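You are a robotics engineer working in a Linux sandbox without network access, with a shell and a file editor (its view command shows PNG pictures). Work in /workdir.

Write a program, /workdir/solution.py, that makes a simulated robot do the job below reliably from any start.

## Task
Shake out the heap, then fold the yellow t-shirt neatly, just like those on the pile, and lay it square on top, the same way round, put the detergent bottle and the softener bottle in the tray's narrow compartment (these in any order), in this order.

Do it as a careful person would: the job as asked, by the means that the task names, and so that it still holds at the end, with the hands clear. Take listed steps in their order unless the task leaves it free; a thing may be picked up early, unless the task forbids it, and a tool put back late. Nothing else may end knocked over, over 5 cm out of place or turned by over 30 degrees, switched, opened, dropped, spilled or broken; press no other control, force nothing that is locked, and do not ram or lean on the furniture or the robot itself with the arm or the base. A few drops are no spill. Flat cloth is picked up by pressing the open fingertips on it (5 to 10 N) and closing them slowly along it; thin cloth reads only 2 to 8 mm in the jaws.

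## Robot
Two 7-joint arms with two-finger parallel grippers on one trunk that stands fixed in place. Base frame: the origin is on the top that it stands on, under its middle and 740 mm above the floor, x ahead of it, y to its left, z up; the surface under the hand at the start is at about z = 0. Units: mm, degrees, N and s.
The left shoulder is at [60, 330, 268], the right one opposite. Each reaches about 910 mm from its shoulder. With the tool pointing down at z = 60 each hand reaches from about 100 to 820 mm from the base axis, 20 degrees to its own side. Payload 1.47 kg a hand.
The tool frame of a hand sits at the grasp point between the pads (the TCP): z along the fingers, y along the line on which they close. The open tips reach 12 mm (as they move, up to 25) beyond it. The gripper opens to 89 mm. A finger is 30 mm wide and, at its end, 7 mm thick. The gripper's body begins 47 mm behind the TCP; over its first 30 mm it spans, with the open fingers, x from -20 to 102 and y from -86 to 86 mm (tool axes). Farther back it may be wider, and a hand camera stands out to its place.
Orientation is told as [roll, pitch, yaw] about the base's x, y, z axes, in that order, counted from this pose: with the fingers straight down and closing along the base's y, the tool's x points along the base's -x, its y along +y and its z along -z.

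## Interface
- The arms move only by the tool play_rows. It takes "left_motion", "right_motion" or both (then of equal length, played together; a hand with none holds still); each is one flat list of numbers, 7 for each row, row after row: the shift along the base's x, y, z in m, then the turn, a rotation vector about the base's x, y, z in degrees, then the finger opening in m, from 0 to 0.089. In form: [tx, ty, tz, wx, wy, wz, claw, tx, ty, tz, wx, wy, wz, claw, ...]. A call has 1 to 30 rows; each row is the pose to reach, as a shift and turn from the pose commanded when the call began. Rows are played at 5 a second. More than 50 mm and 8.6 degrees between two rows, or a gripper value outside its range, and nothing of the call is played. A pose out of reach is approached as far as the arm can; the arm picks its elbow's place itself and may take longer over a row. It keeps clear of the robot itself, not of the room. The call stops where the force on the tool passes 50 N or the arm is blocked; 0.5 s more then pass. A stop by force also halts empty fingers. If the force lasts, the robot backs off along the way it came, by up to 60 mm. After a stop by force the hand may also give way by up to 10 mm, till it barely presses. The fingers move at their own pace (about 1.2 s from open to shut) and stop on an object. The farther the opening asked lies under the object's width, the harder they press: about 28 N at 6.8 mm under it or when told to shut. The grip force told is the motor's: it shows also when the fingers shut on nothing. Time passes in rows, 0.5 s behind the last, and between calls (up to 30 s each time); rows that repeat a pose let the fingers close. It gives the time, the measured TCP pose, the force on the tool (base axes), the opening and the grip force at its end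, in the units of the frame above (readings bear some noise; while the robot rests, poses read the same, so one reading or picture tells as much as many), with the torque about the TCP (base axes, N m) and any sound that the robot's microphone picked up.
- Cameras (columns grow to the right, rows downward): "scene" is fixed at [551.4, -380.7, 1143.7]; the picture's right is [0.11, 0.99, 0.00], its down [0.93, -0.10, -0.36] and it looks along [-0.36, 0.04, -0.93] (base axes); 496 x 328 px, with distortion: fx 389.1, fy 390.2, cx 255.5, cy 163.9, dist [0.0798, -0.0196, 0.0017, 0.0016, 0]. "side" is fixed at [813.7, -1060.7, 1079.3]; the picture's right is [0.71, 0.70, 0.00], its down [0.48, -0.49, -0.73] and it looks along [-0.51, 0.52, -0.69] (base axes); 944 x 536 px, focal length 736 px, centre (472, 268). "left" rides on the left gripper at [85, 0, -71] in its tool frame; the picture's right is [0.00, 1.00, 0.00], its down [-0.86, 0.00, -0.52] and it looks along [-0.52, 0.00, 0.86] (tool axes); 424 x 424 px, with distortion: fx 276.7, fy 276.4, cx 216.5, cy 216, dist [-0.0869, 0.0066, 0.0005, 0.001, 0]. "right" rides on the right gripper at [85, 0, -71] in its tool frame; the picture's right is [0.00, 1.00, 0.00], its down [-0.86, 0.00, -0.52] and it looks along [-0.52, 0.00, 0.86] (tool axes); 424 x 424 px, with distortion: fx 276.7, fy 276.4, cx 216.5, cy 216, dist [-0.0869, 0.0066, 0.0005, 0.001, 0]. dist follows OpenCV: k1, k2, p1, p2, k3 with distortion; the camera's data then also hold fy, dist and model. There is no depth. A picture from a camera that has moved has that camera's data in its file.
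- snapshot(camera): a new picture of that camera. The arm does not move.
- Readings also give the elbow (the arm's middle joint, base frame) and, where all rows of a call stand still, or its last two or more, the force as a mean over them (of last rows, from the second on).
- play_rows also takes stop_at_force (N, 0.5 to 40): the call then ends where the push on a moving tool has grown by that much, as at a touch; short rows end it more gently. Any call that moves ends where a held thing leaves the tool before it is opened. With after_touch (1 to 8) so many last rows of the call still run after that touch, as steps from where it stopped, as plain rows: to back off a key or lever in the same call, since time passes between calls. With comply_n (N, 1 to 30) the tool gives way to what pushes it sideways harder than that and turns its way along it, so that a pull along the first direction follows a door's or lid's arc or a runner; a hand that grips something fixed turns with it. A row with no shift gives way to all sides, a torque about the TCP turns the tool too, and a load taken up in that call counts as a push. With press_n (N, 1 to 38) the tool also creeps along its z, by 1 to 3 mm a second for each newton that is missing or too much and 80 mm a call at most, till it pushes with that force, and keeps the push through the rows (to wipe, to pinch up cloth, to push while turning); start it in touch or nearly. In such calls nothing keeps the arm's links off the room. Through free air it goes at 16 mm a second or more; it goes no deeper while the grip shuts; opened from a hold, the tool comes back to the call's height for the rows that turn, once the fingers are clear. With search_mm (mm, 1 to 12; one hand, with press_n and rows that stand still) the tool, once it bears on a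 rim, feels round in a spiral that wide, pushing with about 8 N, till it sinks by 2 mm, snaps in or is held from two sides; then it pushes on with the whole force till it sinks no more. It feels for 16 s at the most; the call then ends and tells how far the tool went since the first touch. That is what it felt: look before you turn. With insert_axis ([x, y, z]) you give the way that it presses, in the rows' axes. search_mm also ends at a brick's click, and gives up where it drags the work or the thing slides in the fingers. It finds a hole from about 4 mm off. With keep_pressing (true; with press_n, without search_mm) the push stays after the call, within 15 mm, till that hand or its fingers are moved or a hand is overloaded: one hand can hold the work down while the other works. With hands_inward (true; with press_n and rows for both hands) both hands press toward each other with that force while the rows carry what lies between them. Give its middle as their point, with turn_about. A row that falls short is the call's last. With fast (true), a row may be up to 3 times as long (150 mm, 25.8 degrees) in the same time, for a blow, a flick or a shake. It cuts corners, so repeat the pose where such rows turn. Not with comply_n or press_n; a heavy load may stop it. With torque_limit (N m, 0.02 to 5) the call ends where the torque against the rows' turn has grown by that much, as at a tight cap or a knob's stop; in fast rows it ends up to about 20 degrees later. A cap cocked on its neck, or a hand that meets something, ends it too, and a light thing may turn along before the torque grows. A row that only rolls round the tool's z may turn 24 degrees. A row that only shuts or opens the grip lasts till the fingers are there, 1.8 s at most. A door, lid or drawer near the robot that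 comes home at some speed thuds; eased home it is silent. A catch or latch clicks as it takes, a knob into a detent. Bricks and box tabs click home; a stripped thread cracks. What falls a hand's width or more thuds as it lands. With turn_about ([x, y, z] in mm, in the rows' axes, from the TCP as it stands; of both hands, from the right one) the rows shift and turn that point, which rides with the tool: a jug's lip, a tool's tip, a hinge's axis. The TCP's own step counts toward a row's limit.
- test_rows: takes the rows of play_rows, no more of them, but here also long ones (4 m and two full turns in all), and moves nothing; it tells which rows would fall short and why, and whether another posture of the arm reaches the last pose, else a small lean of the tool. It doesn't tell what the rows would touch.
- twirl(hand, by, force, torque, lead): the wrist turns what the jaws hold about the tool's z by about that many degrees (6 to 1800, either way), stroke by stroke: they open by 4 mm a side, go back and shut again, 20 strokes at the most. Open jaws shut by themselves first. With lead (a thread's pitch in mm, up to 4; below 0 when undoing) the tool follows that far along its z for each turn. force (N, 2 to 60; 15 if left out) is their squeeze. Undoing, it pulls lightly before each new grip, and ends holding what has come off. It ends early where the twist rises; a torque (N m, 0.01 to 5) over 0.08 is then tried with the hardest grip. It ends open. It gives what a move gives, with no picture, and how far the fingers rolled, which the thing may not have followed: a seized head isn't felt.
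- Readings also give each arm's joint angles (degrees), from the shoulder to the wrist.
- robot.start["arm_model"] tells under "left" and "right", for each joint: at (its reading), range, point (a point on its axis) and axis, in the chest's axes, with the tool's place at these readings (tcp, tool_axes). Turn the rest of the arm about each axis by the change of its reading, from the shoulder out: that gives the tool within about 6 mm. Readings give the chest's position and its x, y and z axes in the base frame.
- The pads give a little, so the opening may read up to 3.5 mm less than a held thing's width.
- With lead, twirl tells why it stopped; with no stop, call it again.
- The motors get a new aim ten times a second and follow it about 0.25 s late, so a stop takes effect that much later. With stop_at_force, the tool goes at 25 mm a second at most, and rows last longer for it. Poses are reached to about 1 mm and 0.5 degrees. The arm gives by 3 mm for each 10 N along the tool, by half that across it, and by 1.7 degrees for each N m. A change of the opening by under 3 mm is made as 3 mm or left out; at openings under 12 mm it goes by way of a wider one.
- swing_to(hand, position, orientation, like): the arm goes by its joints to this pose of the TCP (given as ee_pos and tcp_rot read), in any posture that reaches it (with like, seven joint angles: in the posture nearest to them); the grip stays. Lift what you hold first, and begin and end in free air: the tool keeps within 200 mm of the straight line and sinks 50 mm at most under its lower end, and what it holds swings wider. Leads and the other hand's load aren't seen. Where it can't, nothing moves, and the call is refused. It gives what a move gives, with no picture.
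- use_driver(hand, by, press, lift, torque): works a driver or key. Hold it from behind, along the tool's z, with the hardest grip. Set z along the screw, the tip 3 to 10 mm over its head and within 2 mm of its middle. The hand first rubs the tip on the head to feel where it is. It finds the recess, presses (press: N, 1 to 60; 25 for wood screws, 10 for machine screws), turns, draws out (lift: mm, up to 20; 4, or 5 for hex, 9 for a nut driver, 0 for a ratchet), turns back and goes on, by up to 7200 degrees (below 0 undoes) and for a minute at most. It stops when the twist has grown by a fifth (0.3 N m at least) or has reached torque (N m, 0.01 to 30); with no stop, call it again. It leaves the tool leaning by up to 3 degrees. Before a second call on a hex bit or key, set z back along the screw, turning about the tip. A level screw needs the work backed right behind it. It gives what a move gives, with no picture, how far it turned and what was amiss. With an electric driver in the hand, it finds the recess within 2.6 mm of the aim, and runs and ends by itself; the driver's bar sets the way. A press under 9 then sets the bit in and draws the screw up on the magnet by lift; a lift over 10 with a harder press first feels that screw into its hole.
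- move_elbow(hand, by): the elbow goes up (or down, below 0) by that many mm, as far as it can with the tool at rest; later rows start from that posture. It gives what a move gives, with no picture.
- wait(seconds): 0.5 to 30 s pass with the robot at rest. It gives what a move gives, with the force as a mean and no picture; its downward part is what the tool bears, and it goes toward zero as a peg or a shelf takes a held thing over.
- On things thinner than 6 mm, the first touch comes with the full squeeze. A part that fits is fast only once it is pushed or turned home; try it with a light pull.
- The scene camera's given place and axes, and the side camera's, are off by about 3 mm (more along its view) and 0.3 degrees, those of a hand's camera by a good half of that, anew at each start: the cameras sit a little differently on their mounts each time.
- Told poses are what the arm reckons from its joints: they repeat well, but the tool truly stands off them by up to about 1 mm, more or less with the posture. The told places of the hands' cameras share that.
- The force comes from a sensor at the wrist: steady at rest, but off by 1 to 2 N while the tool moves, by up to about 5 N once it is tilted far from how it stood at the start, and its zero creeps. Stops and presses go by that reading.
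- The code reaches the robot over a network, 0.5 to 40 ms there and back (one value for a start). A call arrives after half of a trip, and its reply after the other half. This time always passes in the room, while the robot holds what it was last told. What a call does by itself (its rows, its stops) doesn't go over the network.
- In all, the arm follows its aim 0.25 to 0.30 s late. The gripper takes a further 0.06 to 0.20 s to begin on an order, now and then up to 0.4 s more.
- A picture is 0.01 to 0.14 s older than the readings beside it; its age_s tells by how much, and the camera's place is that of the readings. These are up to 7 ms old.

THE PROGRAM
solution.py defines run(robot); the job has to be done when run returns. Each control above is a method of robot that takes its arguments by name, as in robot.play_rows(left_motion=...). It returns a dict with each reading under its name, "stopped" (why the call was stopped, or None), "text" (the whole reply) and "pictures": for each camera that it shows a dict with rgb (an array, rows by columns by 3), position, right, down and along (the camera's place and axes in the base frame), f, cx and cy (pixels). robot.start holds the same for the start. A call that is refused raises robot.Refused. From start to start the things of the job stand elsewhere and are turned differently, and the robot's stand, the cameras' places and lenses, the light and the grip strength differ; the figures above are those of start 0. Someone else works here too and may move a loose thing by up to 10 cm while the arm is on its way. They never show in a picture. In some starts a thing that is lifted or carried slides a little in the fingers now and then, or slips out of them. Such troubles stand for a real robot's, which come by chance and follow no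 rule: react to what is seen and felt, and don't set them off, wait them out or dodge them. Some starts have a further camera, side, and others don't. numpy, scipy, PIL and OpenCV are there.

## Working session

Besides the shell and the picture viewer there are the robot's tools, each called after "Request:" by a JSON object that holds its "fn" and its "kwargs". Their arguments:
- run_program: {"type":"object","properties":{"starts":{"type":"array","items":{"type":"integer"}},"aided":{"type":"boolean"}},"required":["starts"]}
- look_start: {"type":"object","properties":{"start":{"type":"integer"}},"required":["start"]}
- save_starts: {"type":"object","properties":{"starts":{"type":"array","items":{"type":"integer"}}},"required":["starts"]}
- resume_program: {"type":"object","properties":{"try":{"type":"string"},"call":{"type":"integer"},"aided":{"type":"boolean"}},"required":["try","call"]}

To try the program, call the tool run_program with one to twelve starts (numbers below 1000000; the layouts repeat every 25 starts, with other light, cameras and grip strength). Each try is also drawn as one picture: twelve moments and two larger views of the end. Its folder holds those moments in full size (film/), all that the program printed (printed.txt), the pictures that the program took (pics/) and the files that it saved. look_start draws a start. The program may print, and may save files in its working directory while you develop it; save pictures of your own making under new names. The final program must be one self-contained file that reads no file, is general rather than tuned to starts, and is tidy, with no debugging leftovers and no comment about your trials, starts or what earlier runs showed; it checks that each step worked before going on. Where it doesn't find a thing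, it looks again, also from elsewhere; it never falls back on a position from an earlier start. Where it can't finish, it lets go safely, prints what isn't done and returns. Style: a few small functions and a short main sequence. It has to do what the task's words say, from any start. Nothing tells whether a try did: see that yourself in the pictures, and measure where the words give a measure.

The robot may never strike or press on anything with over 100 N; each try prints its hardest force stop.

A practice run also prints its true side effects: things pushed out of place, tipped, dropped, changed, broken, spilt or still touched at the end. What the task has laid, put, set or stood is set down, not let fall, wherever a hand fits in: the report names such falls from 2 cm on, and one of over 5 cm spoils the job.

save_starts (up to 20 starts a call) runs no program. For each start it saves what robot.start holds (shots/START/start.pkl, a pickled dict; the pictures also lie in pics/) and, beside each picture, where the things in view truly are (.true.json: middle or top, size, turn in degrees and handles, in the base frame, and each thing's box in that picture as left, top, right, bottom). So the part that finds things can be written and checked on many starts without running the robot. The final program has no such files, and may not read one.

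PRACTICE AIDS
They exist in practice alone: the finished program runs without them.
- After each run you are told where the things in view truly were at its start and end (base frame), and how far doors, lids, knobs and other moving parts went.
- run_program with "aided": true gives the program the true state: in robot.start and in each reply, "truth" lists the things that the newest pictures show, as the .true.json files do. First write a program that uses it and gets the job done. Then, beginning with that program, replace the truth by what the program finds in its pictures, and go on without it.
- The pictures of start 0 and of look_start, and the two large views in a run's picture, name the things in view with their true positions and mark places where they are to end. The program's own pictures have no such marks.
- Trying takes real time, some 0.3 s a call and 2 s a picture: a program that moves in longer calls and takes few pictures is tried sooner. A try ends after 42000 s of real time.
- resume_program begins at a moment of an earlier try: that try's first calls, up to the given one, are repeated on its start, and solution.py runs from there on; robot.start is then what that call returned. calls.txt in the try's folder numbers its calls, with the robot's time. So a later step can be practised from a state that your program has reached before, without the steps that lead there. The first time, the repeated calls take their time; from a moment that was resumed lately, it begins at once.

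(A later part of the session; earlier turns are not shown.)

```bash
cd /workdir; sed -n 1,520p dev/main.py
```

```text
"""Shakes out a t-shirt, folds it onto the pile in the tray and stands two bottles beside it.

Lengths are in mm, angles in degrees, places in the base frame. The shirt is stretched by its
cuffs, laid flat by its hem and halved. Then it is lifted by one side fold and rolled onto the
pile, which makes the other side fold.
"""
from contextlib import suppress

import cv2
import numpy as np
from numpy.linalg import norm
from scipy import ndimage as ndi
from scipy.spatial.transform import Rotation as Rot

HANDS = ('left', 'right')
SHOULDER = {'left': np.array([60, 330, 268.0]), 'right': np.array([60, -330, 268.0])}
CAMERA = np.array([85, 0, -71.0])    # a hand's camera in its tool frame
FINGER = 25                          # nearly shut fingertips beyond the TCP
OPEN = 89
CREEP, SLOW, BRISK, FAST = (10, 8), (45, 8), (70, 12), (100, 22)    # mm and degrees a row
TWISTED = 50                         # roll of the upper arm that calls for a new posture
SHIRT_ATTEMPTS, BOTTLE_ATTEMPTS = 8, 24
UP, LEFT, LEVEL = np.array([0, 0, 1.0]), np.array([0, 1.0, 0]), np.zeros(3)
LEANS = np.array(sorted(range(-56, 70), key=abs))
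LEAN_GRID = np.array(sorted(((x, y, 0) for x in range(-60, 61, 2) for y in range(-60, 61, 2)), key=norm))

SHIRT_WIDTH = 315
FOLDED_WIDTH, FOLDED_LENGTH, PILE_TOP = 189, 229, 46
BULGE = 19                           # how far a pinched fold spreads once it lies flat
TRAY_WIDTH, TRAY_RIM, NARROW_MIDDLE = 240, 16, 38
BOTTLE_WIDTH, BOTTLE_SHOULDER, BOTTLE_TOP, CAP_WIDTH = 48, 88, 127, 25
BOTTLE_GRIP, CARRY, ABOVE_BOTTLE = 68, 103, 165    # heights of the fingertips
BOTTLES = {'softener bottle': ('pink', 'pink', 'white'),    # the body's shade and hue, and the cap
           'detergent bottle': ('dark', 'brown', 'orange')}


class Failed(Exception):
    """A step did not work out."""


def require(condition, problem):
    if not condition:
        raise Failed(problem)


# ---------------------------------------------------------------- geometry

def vec(x, y, z=0):
    return np.array([x, y, z], float)


def flat(p):
    return vec(p[0], p[1])


def unit(v):
    return v / (norm(v, axis=-1, keepdims=True) + 1e-9)


def leftward(v):
    return np.cross(UP, v)


def frame(v):
    return np.array([v, leftward(v)])


def heading(v):
    return np.degrees(np.arctan2(v[1], v[0]))


def toward(angle):
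    return vec(np.cos(np.radians(angle)), np.sin(np.radians(angle)))


def wrap(angle):
    return (angle + 180) % 360 - 180


def tilt(lean):
    return Rot.from_rotvec([lean[1], -lean[0], 0], degrees=True)


def tool(yaw, lean):
    """Tool axes: the camera on the side `yaw`, the fingers leaning toward `lean` by its length."""
    return tilt(lean) * Rot.from_euler('xz', [180, yaw], degrees=True)


def wrist(hand, tip, lean):
    """The wrist's middle seen from the shoulder, and the tool's axis; for one lean or many."""
    size = norm(lean, axis=-1, keepdims=True) + 1e-9
    axis = np.cos(np.radians(size)) * UP - np.sin(np.radians(size)) * lean / size
    return tip + axis * (247 + FINGER) - SHOULDER[hand], axis


def strain(hand, tip, leans):
    """For each lean, by how much the arm overreaches or swings its elbow back toward the wall."""
    upper_arm, forearm, wrist_offset = 298, 351, 76
    joint, axis = wrist(hand, tip, leans)
    out = unit(joint * (1, 1, 0))
    joint = joint - wrist_offset * unit(out - (out * axis).sum(1, keepdims=True) * axis)
    reach = norm(joint, axis=1)
    bend = np.arccos(np.clip((upper_arm ** 2 + reach ** 2 - forearm ** 2) / (2 * upper_arm * reach), -1, 1))
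    rise = np.arctan2(joint[:, 2], (joint * out).sum(1)) + bend
    return np.maximum([185 - reach, reach - 628, -85 - upper_arm * np.cos(rise)], 0).sum(0)


def at(hand, tip, yaw=None, grip=None, lean=LEVEL):
    """A waypoint (fingertips, yaw, lean, opening), leaning as much more as the reach demands."""
    out = unit(flat(tip - SHOULDER[hand]))
    leans = lean + out * LEANS[:, None]
    return tip, heading(out) if yaw is None else yaw, leans[np.argmin(strain(hand, tip, leans))], grip


def crowded(tips):
    return len(tips) == 2 and norm(tips['left'] - tips['right']) < 190


def together(tips, yaws, grip):
    """Waypoints for one hand or both; hands that are close lean apart to keep the wrists clear."""
    leans = dict.fromkeys(tips, LEVEL)
    if crowded(tips):
        gap = flat(tips['left'] - tips['right'])
        apart = unit(gap) * np.clip((185 - norm(gap)) / 4, 0, 8)
        choices = {'left': LEAN_GRID - apart, 'right': LEAN_GRID + apart}
        best = np.argmin(sum(strain(hand, tips[hand], choices[hand]) for hand in HANDS))
        leans = {hand: choices[hand][best] for hand in HANDS}
    return {hand: at(hand, tips[hand], yaws[hand], grip, leans[hand]) for hand in tips}


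def jaws_along(hand, tip, direction):
    """The yaw nearest to the wrist's middle with which the jaws close along `direction`."""
    out = heading(tip - SHOULDER[hand])
    return out + (heading(direction) - out) % 180 - 90


def looking(eye, direction, down):
    """The waypoint that puts a hand's camera at `eye`, looking so many degrees down."""
    yaw, lean = direction + 180, toward(direction) * (59 - down)
    return eye + tool(yaw, lean).apply(FINGER * UP - CAMERA), yaw, lean, OPEN


MIDDLE_VIEW = looking(vec(560, -280, 565), 180, 63)
END_VIEW = looking(vec(480, -560, 480), 180, 72)
TRAY_VIEW = looking(vec(470, 155, 480), 180, 75)
MIDWAY, GATE = vec(410, -330), vec(285, -115)    # the bottles' way, wide of the right arm's base
FREE_SPOT = vec(380, -200)
LEFT_ASIDE = at('left', vec(370, 480, 330), grip=OPEN)


# ---------------------------------------------------------------- arms

class Arms:
    """Moves the hands through waypoints. None in a waypoint keeps the value before it."""

    def __init__(self, robot):
        self.robot, self.state = robot, dict(robot.start)
        self.grip = dict.fromkeys(HANDS, OPEN)

    def read(self, hand, name):
        return np.array(self.state[f'{hand}_{name}'], float)

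    def axes(self, hand):
        return Rot.from_euler('xyz', self.read(hand, 'tcp_rot'), degrees=True) * tool(180, LEVEL)

    def pose(self, hand):
        axes = self.axes(hand)
        z = axes.apply(UP)
        lean = unit(flat(z)) * np.degrees(np.arccos(min(-z[2], 1)))
        yaw = heading((tilt(lean).inv() * axes).apply([1, 0, 0]))
        return self.read(hand, 'ee_pos') + FINGER * z, yaw, lean, self.grip[hand]

    def tip(self, hand):
        return self.pose(hand)[0]

    def yaw(self, hand):
        return self.pose(hand)[1]

    def holds(self, hand):
        return 1.3 < self.read(hand, 'grip_width') - self.grip[hand] < 15

    def picture(self, camera, name=None):  # DBG
        reply = self.robot.snapshot(camera=camera)  # DBG
        dbg_picture(self, reply, camera, name)  # DBG
        return reply['pictures'][camera]  # DBG
    #REL def picture(self, camera):
    #REL     return self.robot.snapshot(camera=camera)['pictures'][camera]

    def call(self, control, **arguments):
        try:
            reply = getattr(self.robot, control)(**arguments)
        except self.robot.Refused as refusal:
            with suppress(self.robot.Refused):    # a call that was broken off may have moved the arms
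                self.state.update(self.robot.wait(seconds=0.5))
            raise Failed(refusal) from refusal
        self.state.update(reply)
        dbg_reply(self, reply)  # DBG
        return reply['stopped']

    def play(self, rows, **options):
        """Plays poses as rows. Tells whether a wanted touch ended them; any other stop fails."""
        for first in range(0, max(map(len, rows.values())), 30):
            motion = {}
            for hand, poses in rows.items():
                start, back = self.read(hand, 'ee_pos'), self.axes(hand).inv()
                numbers = []
                for tip, yaw, lean, self.grip[hand] in poses[first:first + 30]:
                    axes = tool(yaw, lean)
                    shift = tip - FINGER * axes.apply(UP) - start
                    numbers += [*shift / 1000, *(axes * back).as_rotvec(degrees=True), self.grip[hand] / 1000]
                motion[hand + '_motion'] = list(map(float, numbers))
            stopped = self.call('play_rows', **motion, **options)
            if stopped:
                require('stop_at_force' in options, stopped)
                return True
        return False

    def move(self, pace, ways, **options):
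        """Takes the hands through their lists of waypoints in step."""
        rows = {hand: [self.pose(hand)] for hand in ways}
        for k in range(max(map(len, ways.values()))):
            ends = {hand: [old if new is None else new for old, new in zip(rows[hand][-1], way[min(k, len(way) - 1)])]
                    for hand, way in ways.items()}
            least = max(norm(ends[hand][0] - rows[hand][-1][0]) for hand in ways) // pace[0]
            for count in range(max(int(least), 1), 200):
                legs = {hand: between(hand, rows[hand][-1], ends[hand], count) for hand in ways}
                if all(within(pace, a, b) for leg in legs.values() for a, b in zip(leg, leg[1:])):
                    break
            for hand in ways:
                rows[hand] += legs[hand][1:]
        return self.play({hand: poses[1:] for hand, poses in rows.items()}, fast=pace[0] > 50, **options)

    def unwind(self, hand):
        """Brings an arm whose upper arm has rolled far round back to its plain posture."""
        if abs(self.read(hand, 'joint angles')[2]) > TWISTED:
            self.call('swing_to', hand=hand, position=self.read(hand, 'ee_pos').tolist(),
                      orientation=self.read(hand, 'tcp_rot').tolist(), like=[0, 0, 0, 90, 0, 90, 0])
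            show(self, 'unwound')  # DBG


def between(hand, start, end, count):
    """The start and `count` poses on to the end; the wrist never rolls through its joint's limit."""
    side = [heading(wrist(hand, pose[0], pose[2])[0]) for pose in (start, end)]
    roll = wrap(side[1] - side[0]) + wrap(end[1] - side[1]) - wrap(start[1] - side[0])
    return [start] + [at(hand, start[0] + t * (end[0] - start[0]), start[1] + t * roll, end[3],
                         start[2] + t * (end[2] - start[2])) for t in np.arange(1, count + 1) / count]


def within(pace, start, end):
    a, b = tool(*start[1:3]), tool(*end[1:3])
    step = end[0] - start[0] - FINGER * (b.apply(UP) - a.apply(UP))
    return norm(step) <= pace[0] and np.degrees((b * a.inv()).magnitude()) <= pace[1]


class Pair:
    """Both hands, holding one cloth, moved by the point midway between them."""

    def __init__(self, arms, span=None):
        gap = flat(arms.tip('left') - arms.tip('right'))
        self.arms, self.span, self.turn = arms, span or norm(gap), heading(gap)
        self.middle = (arms.tip('left') + arms.tip('right')) / 2
        self.yaws = {hand: arms.yaw(hand) - self.turn for hand in HANDS}

    def move(self, pace, middles, turn=None):
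        by = 0 if turn is None else wrap(turn - self.turn) / len(middles)
        steps = []
        for self.middle in middles:
            self.turn += by
            half = toward(self.turn) * self.span / 2
            steps.append(together({'left': self.middle + half, 'right': self.middle - half},
                                  {hand: self.turn + self.yaws[hand] for hand in HANDS}, 0))
        self.arms.move(pace, {hand: [step[hand] for step in steps] for hand in HANDS})
        require(all(map(self.arms.holds, HANDS)), 'the shirt left a hand')

    def stretch(self):
        for _ in range(7):
            pull = (self.arms.read('right', 'ft_force') - self.arms.read('left', 'ft_force')) @ toward(self.turn) / 2
            log('span', self.span, pull)  # DBG
            if pull > 1.5:
                break
            self.span += 30 if pull < 0.6 else 15
            self.move(SLOW, [self.middle])
        self.span -= 10


# ---------------------------------------------------------------- seeing

CELL = 2.0
GRID = np.stack(np.meshgrid(np.arange(-260, 720, CELL), np.arange(-860, 460, CELL), [0.0], indexing='ij'), -1)[:, :, 0]
ANYWHERE = np.ones(GRID.shape[:2], bool)
WORK_AREA = GRID[..., 1] < -12
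TABLE = (abs(GRID[..., 0] - 395) < 250) & (abs(GRID[..., 1] + 240) < 580)
TRAY_AREA = abs(GRID[..., 1] - 160) < 220


def project(picture, points):
    axes = np.array([picture['right'], picture['down'], picture['along']])
    local = (points - np.array(picture['position'])) @ axes.T
    depth = np.where(local[..., 2] > 1, local[..., 2], np.nan)
    x, y = local[..., 0] / depth, local[..., 1] / depth
    k1, k2, p1, p2, k3 = picture.get('dist', np.zeros(5))
    r2 = np.where(x * x + y * y < 2.2, x * x + y * y, np.nan)
    gain = 1 + r2 * (k1 + r2 * (k2 + r2 * k3))
    u = picture['f'] * (x * gain + 2 * p1 * x * y + p2 * (r2 + 2 * x * x)) + picture['cx']
    v = picture.get('fy', picture['f']) * (y * gain + p1 * (r2 + 2 * y * y) + 2 * p2 * x * y) + picture['cy']
    return np.nan_to_num(np.stack([u, v], -1), nan=-99).astype(np.float32)


def from_above(picture, height):
    """The picture's colours on the grid, taken to lie at that height; black where unseen."""
    pixels = project(picture, GRID + height * UP)
    rgb = cv2.remap(picture['rgb'], pixels[..., 0], pixels[..., 1], cv2.INTER_LINEAR)
    return cv2.GaussianBlur(rgb.astype(np.float32), (0, 0), 0.7)


def yellow(rgb):
    r, g, b = np.moveaxis(rgb, -1, 0)
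    return (b + 2 < 0.28 * (r + g)) & (g > 0.58 * r) & (r > g)


def wooden(rgb):
    r, g, b = np.moveaxis(rgb + 3, -1, 0)
    return (r > 1.25 * b) & (g > 0.55 * r) & (r > 1.05 * g)


def table_colour(picture):
    """The table top is the least red thing in view."""
    pixels = cv2.blur(picture['rgb'], (7, 7)).reshape(-1, 3) + 4.0
    pixels = pixels[pixels[:, 1] > 0.5 * np.median(pixels[:, 1])]
    order = np.argsort(pixels[:, 0] / pixels[:, 1])
    return np.median(pixels[order[len(order) // 10:len(order) // 3]], 0)


def bottle_colours(picture, height):
    """Masks of the bottles' colours, judged against the table top to cancel the light's tint."""
    r, g, b = np.moveaxis(np.log((from_above(picture, height) + 4) / table_colour(picture)), -1, 0)
    red, blue = r - g, b - g
    earthy = abs(blue + 0.2) < 0.3
    return {'white': (abs(red - 0.2) < 0.13) & (abs(blue) < 0.17) & (g > -0.8),
            'pink': (abs(red - 0.58) < 0.25) & (blue > 0),
            'orange': (red > 0.1) & (blue < 0.3 * g - 0.22),
            'brown': earthy & (red > 0.5),
            'dark': earthy & (red > np.interp(g, [-1.1, -0.3], [0.3, 0.5]))}


def largest(mask):
    labels, _ = ndi.label(ndi.binary_opening(mask))
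    return ndi.binary_fill_holes(labels == 1 + np.argmax(np.bincount(labels.ravel(), minlength=2)[1:]))


def area(mask):
    return mask.sum() * CELL ** 2


def edges(points, direction, trim=0.15):
    """The median near and far edges of a cloth along `direction`."""
    require(len(points) > 100, 'an edge of the shirt is missing')
    along, lane = points @ direction, (points @ leftward(direction) // 6).astype(int)
    lanes = np.unique(lane)
    lanes = lanes[int(trim * len(lanes)):len(lanes) - int(trim * len(lanes))]
    return np.median(ndi.minimum(along, lane, lanes)), np.median(ndi.maximum(along, lane, lanes))


def match(mask, depth, angles, size, allowed=ANYWHERE):
    """Fits an edge pattern to the mask's outline and gives (score, origin, direction).

    depth(along, across) is how far a point lies inside the pattern, NaN where it has no say.
    """
    best = -1, LEVEL, LEVEL
    if not mask.any():
        return best
    window = np.s_[max(rows.min() - 10, 0):rows.max() + 10, max(columns.min() - 10, 0):columns.max() + 10]
    half = int(size / CELL)
    image = np.pad(mask[window] * np.float32(2) - 1, half, constant_values=-1)
    x, y = np.mgrid[-half:half + 1, -half:half + 1] * CELL
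    for direction in map(toward, angles):
        inside = np.nan_to_num(depth(direction[0] * x + direction[1] * y, direction[0] * y - direction[1] * x), nan=99)
        weight = np.where(abs(inside) < 20, np.clip(inside / 3, -1, 1), 0).astype(np.float32)
        score = cv2.matchTemplate(image, weight, cv2.TM_CCORR) / abs(weight).sum() * allowed[window]
        if score.max() > best[0]:
            best = score.max(), GRID[window][np.unravel_index(score.argmax(), score.shape)], direction
    return best


def square_end(width, length):
    return lambda along, across: np.where(along < length, np.minimum(along, width / 2 - abs(across)), np.nan)


def collar_end(along, across):
    outline = np.interp(abs(across), [0, 35, 48, 54, 62, 135], [16, 12, 0, 0, 12, 43])
    return np.where(abs(across) < 95, along - outline, np.nan)


class Shirt:
    """The yellow cloth in a picture: its outline, its points and the print on its chest."""

    def __init__(self, picture, height=3, region=WORK_AREA):
        cloth = yellow(from_above(picture, height)) & region
        self.mask = largest(cloth)
        self.points = GRID[self.mask]
        self.print = ndi.binary_opening(self.mask & ~cloth)
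        self.face_up = area(largest(self.print)) > 1500

    def chest(self):
        """The middle of the print."""
        require(self.face_up, 'the front of the shirt does not show')
        return GRID[self.print].mean(0)

    def tip(self, side):
        """The corner that sticks out most toward that side, and the way in from it."""
        points = self.points[norm(self.points - flat(SHOULDER['right']), axis=1) > 215]
        require(len(points) > 500, 'the shirt is not to be seen')
        offsets = points - points.mean(0)
        out = norm(offsets, axis=1) + offsets @ side
        tip = points[(out > out.max() - 2.5) & (norm(points - points[out.argmax()], axis=1) < 40)].mean(0)
        return tip, unit(points[norm(points - tip, axis=1) < 22].mean(0) - tip)

    def middle(self, origin, direction, distance):
        """The middle and the width of the cloth that far from the origin."""
        line, across = origin + direction * distance, leftward(direction)
        near, far = edges(self.points[abs((self.points - line) @ direction) < 20], across)
        return line + across * ((near + far) / 2 - line @ across), far - near


def find_tray(picture):
    """The middle of the narrow compartment and the tray's direction from there."""
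    tray = largest(wooden(from_above(picture, TRAY_RIM)) & TRAY_AREA)
    score, end, along = match(tray, square_end(TRAY_WIDTH, 110), range(-35, 36), 180)
    log('tray', score, end + along * NARROW_MIDDLE, heading(along))  # DBG
    require(score > 0.7, 'the tray is not to be seen')
    return end + along * NARROW_MIDDLE, along


class Pile:
    """The shirts on the tray: their middle, and their bounds and top print in the tray's axes."""

    def __init__(self, picture, height):
        origin, self.along = find_tray(picture)
        shirt, axes = Shirt(picture, height, TRAY_AREA), frame(self.along)
        require(area(shirt.mask) > 0.7 * FOLDED_WIDTH * FOLDED_LENGTH, 'the pile is not to be seen')
        far, sides = (edges(shirt.points - origin, axis, 0.25) for axis in axes)
        self.middle = origin + (far[1] - FOLDED_LENGTH / 2, np.mean(sides)) @ axes
        self.bounds = np.percentile((shirt.points - origin) @ axes.T, [0.2, 99.8], axis=0)
        self.chest = axes @ (shirt.chest() - origin)


def share(mask, width):
    """How much of a disc of that width, round each cell, the mask fills."""
    reach = np.arange(-15, 16) * CELL
    disc = np.clip((width / 2 - np.hypot(*np.meshgrid(reach, reach))) / CELL + 0.5, 0, 1)
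    return cv2.filter2D(mask.astype(np.float32), -1, disc / disc.sum())


def find_standing(picture, name, region):
    """The best score for that bottle's cap standing above its shoulder, and its foot there."""
    body, hue, cap = BOTTLES[name]
    top, shoulder = (bottle_colours(picture, height) for height in (BOTTLE_TOP, BOTTLE_SHOULDER))
    fits = [share(top[cap], CAP_WIDTH), share(shoulder[body] | shoulder[cap], BOTTLE_WIDTH),
            share(shoulder[body], BOTTLE_WIDTH) / 0.4, share(shoulder[hue], BOTTLE_WIDTH) / 0.3]
    score = np.prod(np.clip(fits, 0, 1), 0) * region
    log('standing', name, score.max(), GRID[score >= 0.99 * score.max()].mean(0))  # DBG
    return score.max(), GRID[score >= 0.99 * score.max()].mean(0)


def find_lying(picture, name, region):
    """The best score for that bottle lying, its middle there and the direction of its cap."""
    body, _, cap = BOTTLES[name]
    colours = bottle_colours(picture, BOTTLE_WIDTH / 2 + 6)
    solid = share(share(colours[body], 18) > 0.01, 18) > 0.99    # closes the gaps that highlights leave
    parts = {54: (share(colours[cap], CAP_WIDTH) - share(colours[cap], 60)) / 0.7,
             33: share(solid, CAP_WIDTH) / 0.7, -44: share(solid, BOTTLE_WIDTH)}
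    best = 0, LEVEL, LEVEL
    for axis in map(toward, range(0, 360, 4)):
        fits = [np.roll(fit, np.round(-place * axis[:2] / CELL).astype(int), (0, 1)) for place, fit in parts.items()]
        score = np.prod(np.clip(fits, 0, 1), 0) * region
        if score.max() > best[0]:
            best = score.max(), GRID[score >= 0.99 * score.max()].mean(0), axis
    log('lying', name, best[0], best[1], heading(best[2]))  # DBG
    return best


# ---------------------------------------------------------------- handling cloth

def pinch(arms, grips, opening):
    """Presses the open fingertips on the cloth at each hand's (point, yaw) and shuts them."""
    tips, yaws = ({hand: grip[i] for hand, grip in grips.items()} for i in (0, 1))
    ways = {hand: [pose] for hand, pose in together({h: tips[h] + 80 * UP for h in tips}, yaws, opening).items()}
    if crowded(tips):
        ways['left'].insert(0, at('left', tips['left'] + vec(40, 150, 140), yaws['left'], opening))
    arms.move(FAST, ways)
    poses = together(tips, yaws, opening)
    for force in (7, 9, 10):
        arms.move(SLOW, {hand: [(tip + UP * hover(yaw, lean, opening), yaw, lean, opening)]
                         for hand, (tip, yaw, lean, _) in poses.items()})
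        widths = [*range(opening, 12, -8), 0]
        with suppress(Failed):    # the fingers' opening tells whether they caught it
            arms.play({hand: [(*arms.pose(hand)[:3], width) for width in widths] for hand in poses}, press_n=force)
        show(arms, 'pinched')  # DBG
        poses = {hand: pose for hand, pose in poses.items() if not arms.holds(hand)}
        if not poses:
            return
        opening += 8
        arms.move(SLOW, {hand: [(None, None, None, opening), (arms.tip(hand) + 25 * UP, None, None, None)] for hand in poses})
    raise Failed('the fingers do not catch the cloth')


def hover(yaw, lean, opening):
    """How high the fingertips' middle is when their lowest corner is just clear of the cloth."""
    x, y = tool(yaw, lean).apply(np.eye(3)[:2])
    return 3 + 15 * abs(x[2]) + (opening / 2 + 7) * abs(y[2])


def shake(arms, hands, by, times):
    poses = {hand: arms.pose(hand) for hand in hands}
    arms.play({hand: [(tip - drop * UP, *rest) for drop in (by, 0) * times] for hand, (tip, *rest) in poses.items()}, fast=True)


def let_go(arms, hands, away=vec(0, 0, 100), opening=30):
    arms.move(SLOW, {hand: [(None, None, None, opening)] for hand in hands})
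```

```bash
cd /workdir; sed -n 520,890p dev/main.py
```

```text
    arms.move(SLOW, {hand: [(None, None, None, opening)] for hand in hands})
    tips, yaws = {hand: arms.tip(hand) + away for hand in hands}, {hand: arms.yaw(hand) for hand in hands}
    ways = {hand: [(arms.tip(hand) + 35 * UP, None, None, None), pose] for hand, pose in together(tips, yaws, opening).items()}
    if crowded(tips):
        ways['left'].append(at('left', tips['left'] + vec(0, 150, 60), yaws['left']))
    arms.move(BRISK, ways)


def put_down(arms):
    """After a mishap: lowers any held cloth onto the free part of the table and lets go."""
    hands = [hand for hand in HANDS if arms.grip[hand] < OPEN]
    if any(map(arms.holds, hands)):
        middle = np.mean([arms.tip(hand) for hand in hands], 0)
        ways = [together({hand: arms.tip(hand) - middle + goal for hand in hands}, {hand: arms.yaw(hand) for hand in hands}, None)
                for goal in (middle + 40 * UP, vec(370, -250, middle[2] + 40), vec(355, -250, 40))]
        arms.move(SLOW, {hand: [way[hand] for way in ways] for hand in hands})
    if hands:
        let_go(arms, hands)


# ---------------------------------------------------------------- the shirt

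def survey(arms, view=MIDDLE_VIEW, name=None):
    """Takes both hands up out of the way and gives the right hand's picture."""
    arms.move(FAST, {'left': [TRAY_VIEW], 'right': [view]})
    arms.unwind('right')
    return arms.picture('right', name)


def look_at_tray(arms, find, *arguments):
    """What `find` makes of the left hand's picture of the tray, looking from elsewhere if need be."""
    for shift in (vec(0, 0), vec(-60, 60, 30), vec(40, -50, 30)):
        if norm(arms.tip('left') - TRAY_VIEW[0] - shift) > 30:
            arms.move(FAST, {'left': [(TRAY_VIEW[0] + shift, *TRAY_VIEW[1:])]})
        try:
            return find(arms.picture('left', 'tray'), *arguments)
        except Failed as unseen:
            problem = unseen
    raise problem


def take_a_corner(arms, side, by_tray):
    """The right hand pinches a corner on that side of the shirt, or takes it back off the tray."""
    middle, end = (Shirt(survey(arms, view, 'find'), 20) for view in (MIDDLE_VIEW, END_VIEW))
    points = GRID[middle.mask | end.mask]
    if len(points) < 2000:
        require(by_tray, 'the shirt is not to be seen')
        points = Shirt(arms.picture('left'), PILE_TOP, TRAY_AREA).points
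        require(len(points), 'the shirt is not to be seen')
        arms.move(FAST, {'left': [LEFT_ASIDE]})
        right_side = points[points[:, 1] < points[:, 1].min() + 90].mean(0)
        return pinch(arms, {'right': (right_side + (PILE_TOP + 16) * UP, 0)}, 34)
    eye = vec(points[:, 0].mean() + 80, points[np.argmax(points @ side), 1], 380)
    arms.move(FAST, {'left': [LEFT_ASIDE if side[1] > 0 else TRAY_VIEW],
                     'right': [looking(eye, 180 + 60 * side[1], 70)]})
    tip, inward = Shirt(arms.picture('right', 'heap')).tip(0.6 * side)
    pinch(arms, {'right': (tip + 7 * inward, jaws_along('right', tip, inward))}, 30)


def round_base(start, end, radius, height):
    """A point on the way from start to end that keeps the right hand off its own base."""
    base = flat(SHOULDER['right'])
    return base + radius * unit(unit(flat(start) - base) + unit(flat(end) - base)) + height * UP


def shake_out(arms):
    """Shakes the shirt by the held corner, takes the corner farthest from it, and lays it stretched."""
    top, corner = vec(400, -330, 625), arms.tip('right')
    arms.move(BRISK, {'right': [(corner + vec(60, 0, 300), None, None, 0), at('right', round_base(corner, top, 330, 590)), at('right', top, 0)]})
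    shake(arms, ['right'], 90, 2)
    trail = [vec(360, -90, 565), vec(360, -90, 475), vec(360, -260, 235), vec(360, -540, 65)]
    arms.move(BRISK, {'right': [at('right', point, 20) for point in trail], 'left': [at('left', vec(340, 220, 420), -50, OPEN)]})
    require(arms.holds('right'), 'the shirt left the hand')
    arms.move(FAST, {'left': [looking(vec(350, -130, 420), 110, 100)]})
    tip, inward = Shirt(arms.picture('left', 'drag')).tip(4 * LEFT)
    span = norm(flat(tip - arms.tip('right'))) - 35
    require(span > 200, 'the shirt does not unfold')
    pinch(arms, {'left': (tip + 16 * inward, jaws_along('left', tip, inward))}, 34)
    spread(Pair(arms, span))


def spread(pair):
    """Stretches the shirt between the hands and lays it down, drawing it toward the robot."""
    pair.move(BRISK, [vec(430, -270, 395)], 90)
    pair.stretch()
    pair.move(BRISK, [vec(x, -280, z) for x, z in ((510, 395), (510, 315), (400, 145), (215, TRAY_RIM + 6))])
    let_go(pair.arms, HANDS, vec(60, 0, 110))


def find_hem(arms):
    """The hem's middle and the direction up the shirt. Spreads the shirt anew till the hem shows."""
    for tries_left in (2, 1, 0):
        shirt = Shirt(survey(arms, name='A'))
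        score, hem, up = match(shirt.mask, square_end(SHIRT_WIDTH, 130), range(150, 211, 2), 215)
        log('hem', score, hem, heading(up))  # DBG
        if score > 0.8:
            return shirt.middle(hem, up, 35)[0] - 35 * up, up
        require(tries_left, 'the hem does not show')
        # Of a shirt spread by its diagonal, the far corner and the end farther from it are the cuffs.
        far = shirt.tip(vec(2, 0))
        end = max(shirt.tip(4 * LEFT), shirt.tip(-4 * LEFT), key=lambda corner: norm(corner[0] - far[0]))
        corners = dict(zip(HANDS, sorted((far, end), key=lambda corner: -corner[0][1])))
        require(corners['left'][0][1] > -330, 'the shirt does not unfold')
        pinch(arms, {hand: (tip + 14 * inward, jaws_along(hand, tip, inward)) for hand, (tip, inward) in corners.items()}, 34)
        pair = Pair(arms)
        pair.span -= 25
        pair.move(BRISK, [flat(pair.middle) + 150 * UP])
        spread(pair)


def lay_flat(arms):
    """Lifts the shirt by its hem, shakes it and lays it flat with the collar toward the robot."""
    hem, up = find_hem(arms)
    middle, half = hem + 30 * up, leftward(up) * 112
    pinch(arms, {'left': (middle - half, heading(up) - 90), 'right': (middle + half, heading(up) + 90)}, 30)
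    pair, start = Pair(arms), vec(190, -255)
    pair.move(BRISK, [(flat(pair.middle) + vec(260, -255)) / 2 + 270 * UP, vec(260, -255, 490)], 90)
    shake(arms, HANDS, 55, 2)
    pair.move(SLOW, [start + 450 * UP])
    show(arms, 'hem up'); side_view(arms, 'hem_side')  # DBG
    pair.move((55, 12), [start + vec(x, 0, z) for x, z in ((0, 424), (60, 379), (170, 284), (305, 149), (424, 20))])
    show(arms, 'laid B')  # DBG
    let_go(arms, HANDS, vec(-110, 0, 130))
    return Shirt(survey(arms, name='B'))


def halve(arms, shirt):
    """Lifts the flat shirt across its middle and lays it down with the hem under the collar.

    Gives the print's place from the collar, which tells the collar once the hem lies beneath it.
    """
    chest = shirt.chest()
    score, collar, down = match(shirt.mask, collar_end, range(-14, 15, 2), 120, abs(GRID[..., 1] - chest[1]) < 45)
    require(score > 0.7, 'the collar does not show')
    middle, width = shirt.middle(collar, down, FOLDED_LENGTH - 4)
    log('halve', score, collar, heading(down), middle, width, chest - collar)  # DBG
    require(abs(width - SHIRT_WIDTH) < 25, 'the shirt does not lie flat')
    down = unit(middle - collar)
    half, yaw = leftward(down) * (width / 2 - 32), heading(down) - 90
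    pinch(arms, {'left': (middle + half, yaw), 'right': (middle - half, yaw)}, 34)
    pair = Pair(arms)
    pair.move(BRISK, [flat(pair.middle) + 140 * UP, vec(250, -240, 290)], 90)
    shake(arms, HANDS, 30, 1)
    side_view(arms, 'hang_side')  # DBG
    pair.move(SLOW, [vec(x, -240, z) for x, z in ((225, 250), (290, 200), (385, 100), (490, 14))])
    let_go(arms, HANDS)
    return frame(down) @ (chest - collar)


def stack(arms, chest):
    """Lifts the halved shirt by its left side fold and rolls it onto the pile, which it gives."""
    shirt = Shirt(survey(arms, name='C'), 8)
    score, end, up = match(shirt.mask, square_end(SHIRT_WIDTH, 45), range(165, 196), 170)
    down, width = -up, shirt.middle(end, up, 25)[1]
    collar = shirt.chest() - chest @ frame(down)
    length, aside = frame(down) @ (end - collar)
    log('stack', score, collar, heading(down), length, aside, width)  # DBG
    require(score > 0.8 and abs(length - FOLDED_LENGTH) < 18 and abs(aside) < 22 and width < SHIRT_WIDTH + 40,
            'the shirt is not folded in half')
    pile = look_at_tray(arms, Pile, PILE_TOP - 8)
    fold = collar + leftward(down) * (FOLDED_WIDTH / 2 - BULGE)
    near, far, opening = 45, length - 17, 52
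    pinch(arms, {'left': (fold + near * down + 3 * UP, heading(down)), 'right': (fold + far * down + 3 * UP, heading(down))}, opening)
    goal, left = pile.middle + pile.along * ((near + far - length) / 2 - 6) + PILE_TOP * UP, leftward(pile.along)
    pair = Pair(arms)
    pair.move(SLOW, [flat(pair.middle) + vec(0, 70, 150), flat(pair.middle) + vec(0, 170, 390)])
    pair.move(BRISK, [(pair.middle + goal + 350 * UP) / 2, goal + 139 * left + 341 * UP], heading(pile.along) + 180)
    shake(arms, HANDS, 20, 1)
    show(arms, 'over'); side_view(arms, 'over_side')  # DBG
    out = (84, 293), (-16, 218), (-116, 143), (-168, 115)
    back = (-125, 161), (-60, 164), (-8, 102), (16, 51), (57, 24)
    for way in (out, back):
        pair.move(SLOW, [goal + left * y + UP * z for y, z in way])
    let_go(arms, HANDS, 120 * UP, 40)
    return pile


def check_stack(arms, before):
    """Makes sure that the shirt covers the pile as it was, the same way round; gives the new pile."""
    survey(arms)
    arms.picture('left', 'end'); side_view(arms, 'end_side')  # DBG
    after = look_at_tray(arms, Pile, PILE_TOP + 12)
    log('CHECK', (after.bounds - before.bounds).ravel(), 'print', after.chest - before.chest)  # DBG
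    require(abs(after.bounds - before.bounds).max() < 22 and abs(after.chest - before.chest).max() < 24,
            'the shirt does not lie square on the pile')
    return after


def pat_down(arms, pile):
    """Pats the three folds of the top shirt flat with the left hand's fingertips."""
    inside, clear = FOLDED_WIDTH / 2 - 24, PILE_TOP + 60
    side = [(along, inside) for along in (-85, -30, 30, 88)]
    for spot in side + [(90, 0)] + [(along, -across) for along, across in reversed(side)]:
        point = pile.middle + spot @ frame(pile.along)
        arms.move(BRISK, {'left': [at('left', point + z * UP, heading(pile.along), 14) for z in (clear, clear - 30)]})
        arms.move(CREEP, {'left': [at('left', point + (PILE_TOP - 4) * UP, heading(pile.along))]}, stop_at_force=7)
        arms.move(SLOW, {'left': [at('left', point + clear * UP, heading(pile.along))]})


def fold_shirt(arms):
    """Folds the shirt onto the pile, starting again whenever a step does not work out.

    Till the front shows, a new start is made from the left end: a true corner hangs lowest and
    so comes to lie there, and taking that side first turns the shirt over.
    """
    side, by_tray = -LEFT, False
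    for _ in range(SHIRT_ATTEMPTS):
        try:
            take_a_corner(arms, side, by_tray)
            side, by_tray = LEFT, False
            shake_out(arms)
            shirt = lay_flat(arms)
            if shirt.face_up:
                side = -LEFT
            chest = halve(arms, shirt)
            by_tray = True
            pile = stack(arms, chest)
            pat_down(arms, check_stack(arms, pile))
            check_stack(arms, pile)
            return
        except Failed as problem:
            print('Starting the shirt again:', problem)
            log('FAILED', problem); show(arms, 'failed')  # DBG
            with suppress(Failed):
                put_down(arms)
    raise Failed('the shirt could not be folded neatly onto the pile')


# ---------------------------------------------------------------- the bottles

def look_around(arms):
    return [survey(arms, END_VIEW, 'bottles'), arms.picture('left', 'bottles'), survey(arms, MIDDLE_VIEW, 'bottles')]


def locate(pictures, find):
    """What `find` tells of each bottle in the picture where it fits best, if it fits well enough."""
    best = {name: max((find(picture, name, TABLE) for picture in pictures), key=lambda fit: fit[0]) for name in BOTTLES}
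    return {name: fit[1] for name, fit in best.items() if fit[0] > 0.5}


def look_closely(arms, name, place, radius):
    """The foot of the bottle that should stand within that radius, under the right hand."""
    score, foot = find_standing(arms.picture('right', 'near'), name, norm(GRID - place, axis=-1) < radius)
    require(score > 0.3, f'the {name} does not stand where it should')
    return foot


def make_room(arms, place):
    """Takes the left hand away if the right one is to work near the tray."""
    if place[1] > MIDWAY[1]:
        arms.move(FAST, {'left': [LEFT_ASIDE], 'right': [at('right', MIDWAY + 300 * UP)]})


def grip_bottle(arms):
    arms.play({'right': [(*arms.pose('right')[:3], BOTTLE_WIDTH + play) for play in (8, -8, -8)]})
    show(arms, 'gripped')  # DBG
    require(arms.holds('right'), 'the fingers missed it')


def take_bottle(arms, name, foot, others):
    """Grips the bottle from above, with the jaws clear of the others, and lifts it a little."""
    make_room(arms, foot)
    near = [other - foot for other in others if norm(other - foot) < 130]
    yaw = jaws_along('right', foot, leftward(near[0]) if near else vec(1, 0))
    for _ in range(5):
        arms.move(FAST, {'right': [at('right', foot + ABOVE_BOTTLE * UP, yaw, BOTTLE_WIDTH + 34)]})
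        aim, foot = foot, look_closely(arms, name, foot, 150)
        if norm(foot - aim) < 10:
            break
    blocked = arms.move(SLOW, {'right': [at('right', foot + z * UP, yaw) for z in (ABOVE_BOTTLE - 25, BOTTLE_GRIP)]}, stop_at_force=6)
    require(not blocked, 'the fingers met something on their way down')
    grip_bottle(arms)
    arms.move(SLOW, {'right': [at('right', foot + CARRY * UP, yaw)]})


def carry(arms, points, yaw):
    arms.move(SLOW, {'right': [at('right', point + CARRY * UP, yaw) for point in points]})
    require(arms.holds('right'), 'it left the hand')


def stand_in_tray(arms, name, offset):
    """Carries the held bottle to the narrow compartment and stands it that far left of the middle."""
    here = flat(arms.tip('right'))
    onward = [point for point in (MIDWAY, GATE) if point[1] > here[1] + 60]
    carry(arms, [here] + (onward or [vec(here[0], GATE[1])]), 90)
    tray, along = look_at_tray(arms, find_tray)
    slot = tray + leftward(along) * offset
    arms.move(FAST, {'left': [LEFT_ASIDE]})
    carry(arms, [tray - 170 * leftward(along), slot], heading(along) + 90)
    set_down(arms)
    look_closely(arms, name, slot, 20)


def set_down(arms):
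    """Lowers a held bottle till it stands, lets go and rises clear of it."""
    here = flat(arms.tip('right'))
    if arms.holds('right') and arms.grip['right'] < BOTTLE_WIDTH:
        arms.move(CREEP, {'right': [(here + 10 * UP, None, None, None)]}, stop_at_force=3)
        show(arms, 'down')  # DBG
    arms.play({'right': [(*arms.pose('right')[:3], BOTTLE_WIDTH + play) for play in (12, 32)]})
    arms.move(SLOW, {'right': [(here + (ABOVE_BOTTLE + 25) * UP, None, None, None)]})


def stand_up(arms, name, place):
    """Looks straight down at the bottle. If it lies, stands it on the free table and says so."""
    make_room(arms, place)
    arms.move(FAST, {'right': [looking(place + 400 * UP, heading(SHOULDER['right'] - place), 85)]})
    score, middle, axis = find_lying(arms.picture('right', 'over'), name, norm(GRID - place, axis=-1) < 120)
    if score < 0.5:
        return False
    high, low = (at('right', middle + z * UP, heading(axis), BOTTLE_WIDTH + 28, -20 * axis) for z in (ABOVE_BOTTLE + 35, 11))
    arms.move(FAST, {'right': [high, (middle + 65 * UP, *low[1:])]})
    if arms.move(SLOW, {'right': [low]}, stop_at_force=6):
        arms.move(SLOW, {'right': [(arms.tip('right') + 5 * UP, None, None, None)]})
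    grip_bottle(arms)
    turn = [(FREE_SPOT + z * UP, 120, lean * toward(120), None) for z, lean in ((60, -20), (100, 70))]
    arms.move(SLOW, {'right': [(middle + 45 * UP, None, None, None), *turn]})
    show(arms, 'upright')  # DBG
    set_down(arms)
    return True


def stow_bottles(arms):
    """Stands both bottles in the narrow compartment, always the one nearer to it first."""
    waiting, slots, mishap = set(BOTTLES), [28, -62], False
    for _ in range(BOTTLE_ATTEMPTS):
        try:
            pictures = look_around(arms)
            suspects = locate(pictures, find_lying) if mishap else {}
            fallen = next((name for name, place in suspects.items() if stand_up(arms, name, place)), None)
            mishap = False
            if fallen:
                waiting.add(fallen)
                continue
            feet = locate(pictures, find_standing)
            require(waiting & set(feet), 'no bottle is to be seen')
            name = max(waiting & set(feet), key=lambda name: feet[name][1] + 0.3 * feet[name][0])
            take_bottle(arms, name, feet.pop(name), feet.values())
            stand_in_tray(arms, name, slots[-len(waiting)])
            waiting.remove(name)
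        except Failed as problem:
            print('Going for a bottle again:', problem)
            log('FAILED', problem); show(arms, 'failed')  # DBG
            mishap = True
            if arms.tip('right')[2] < ABOVE_BOTTLE:
                with suppress(Failed):
                    set_down(arms)
        if not waiting:
            return
    raise Failed(f'the {" and the ".join(waiting)} could not be put in the tray')


def run(robot):
    arms = Arms(robot)
    #REL for step in (fold_shirt, stow_bottles, survey):
    for step in (*STEPS, survey):  # DBG
        try:
            step(arms)
        except Failed as problem:
            print('Not done:', problem)
    arms.picture('left', 'final'); show(arms, 'final')  # DBG
STEPS = fold_shirt, stow_bottles  # DBG
```

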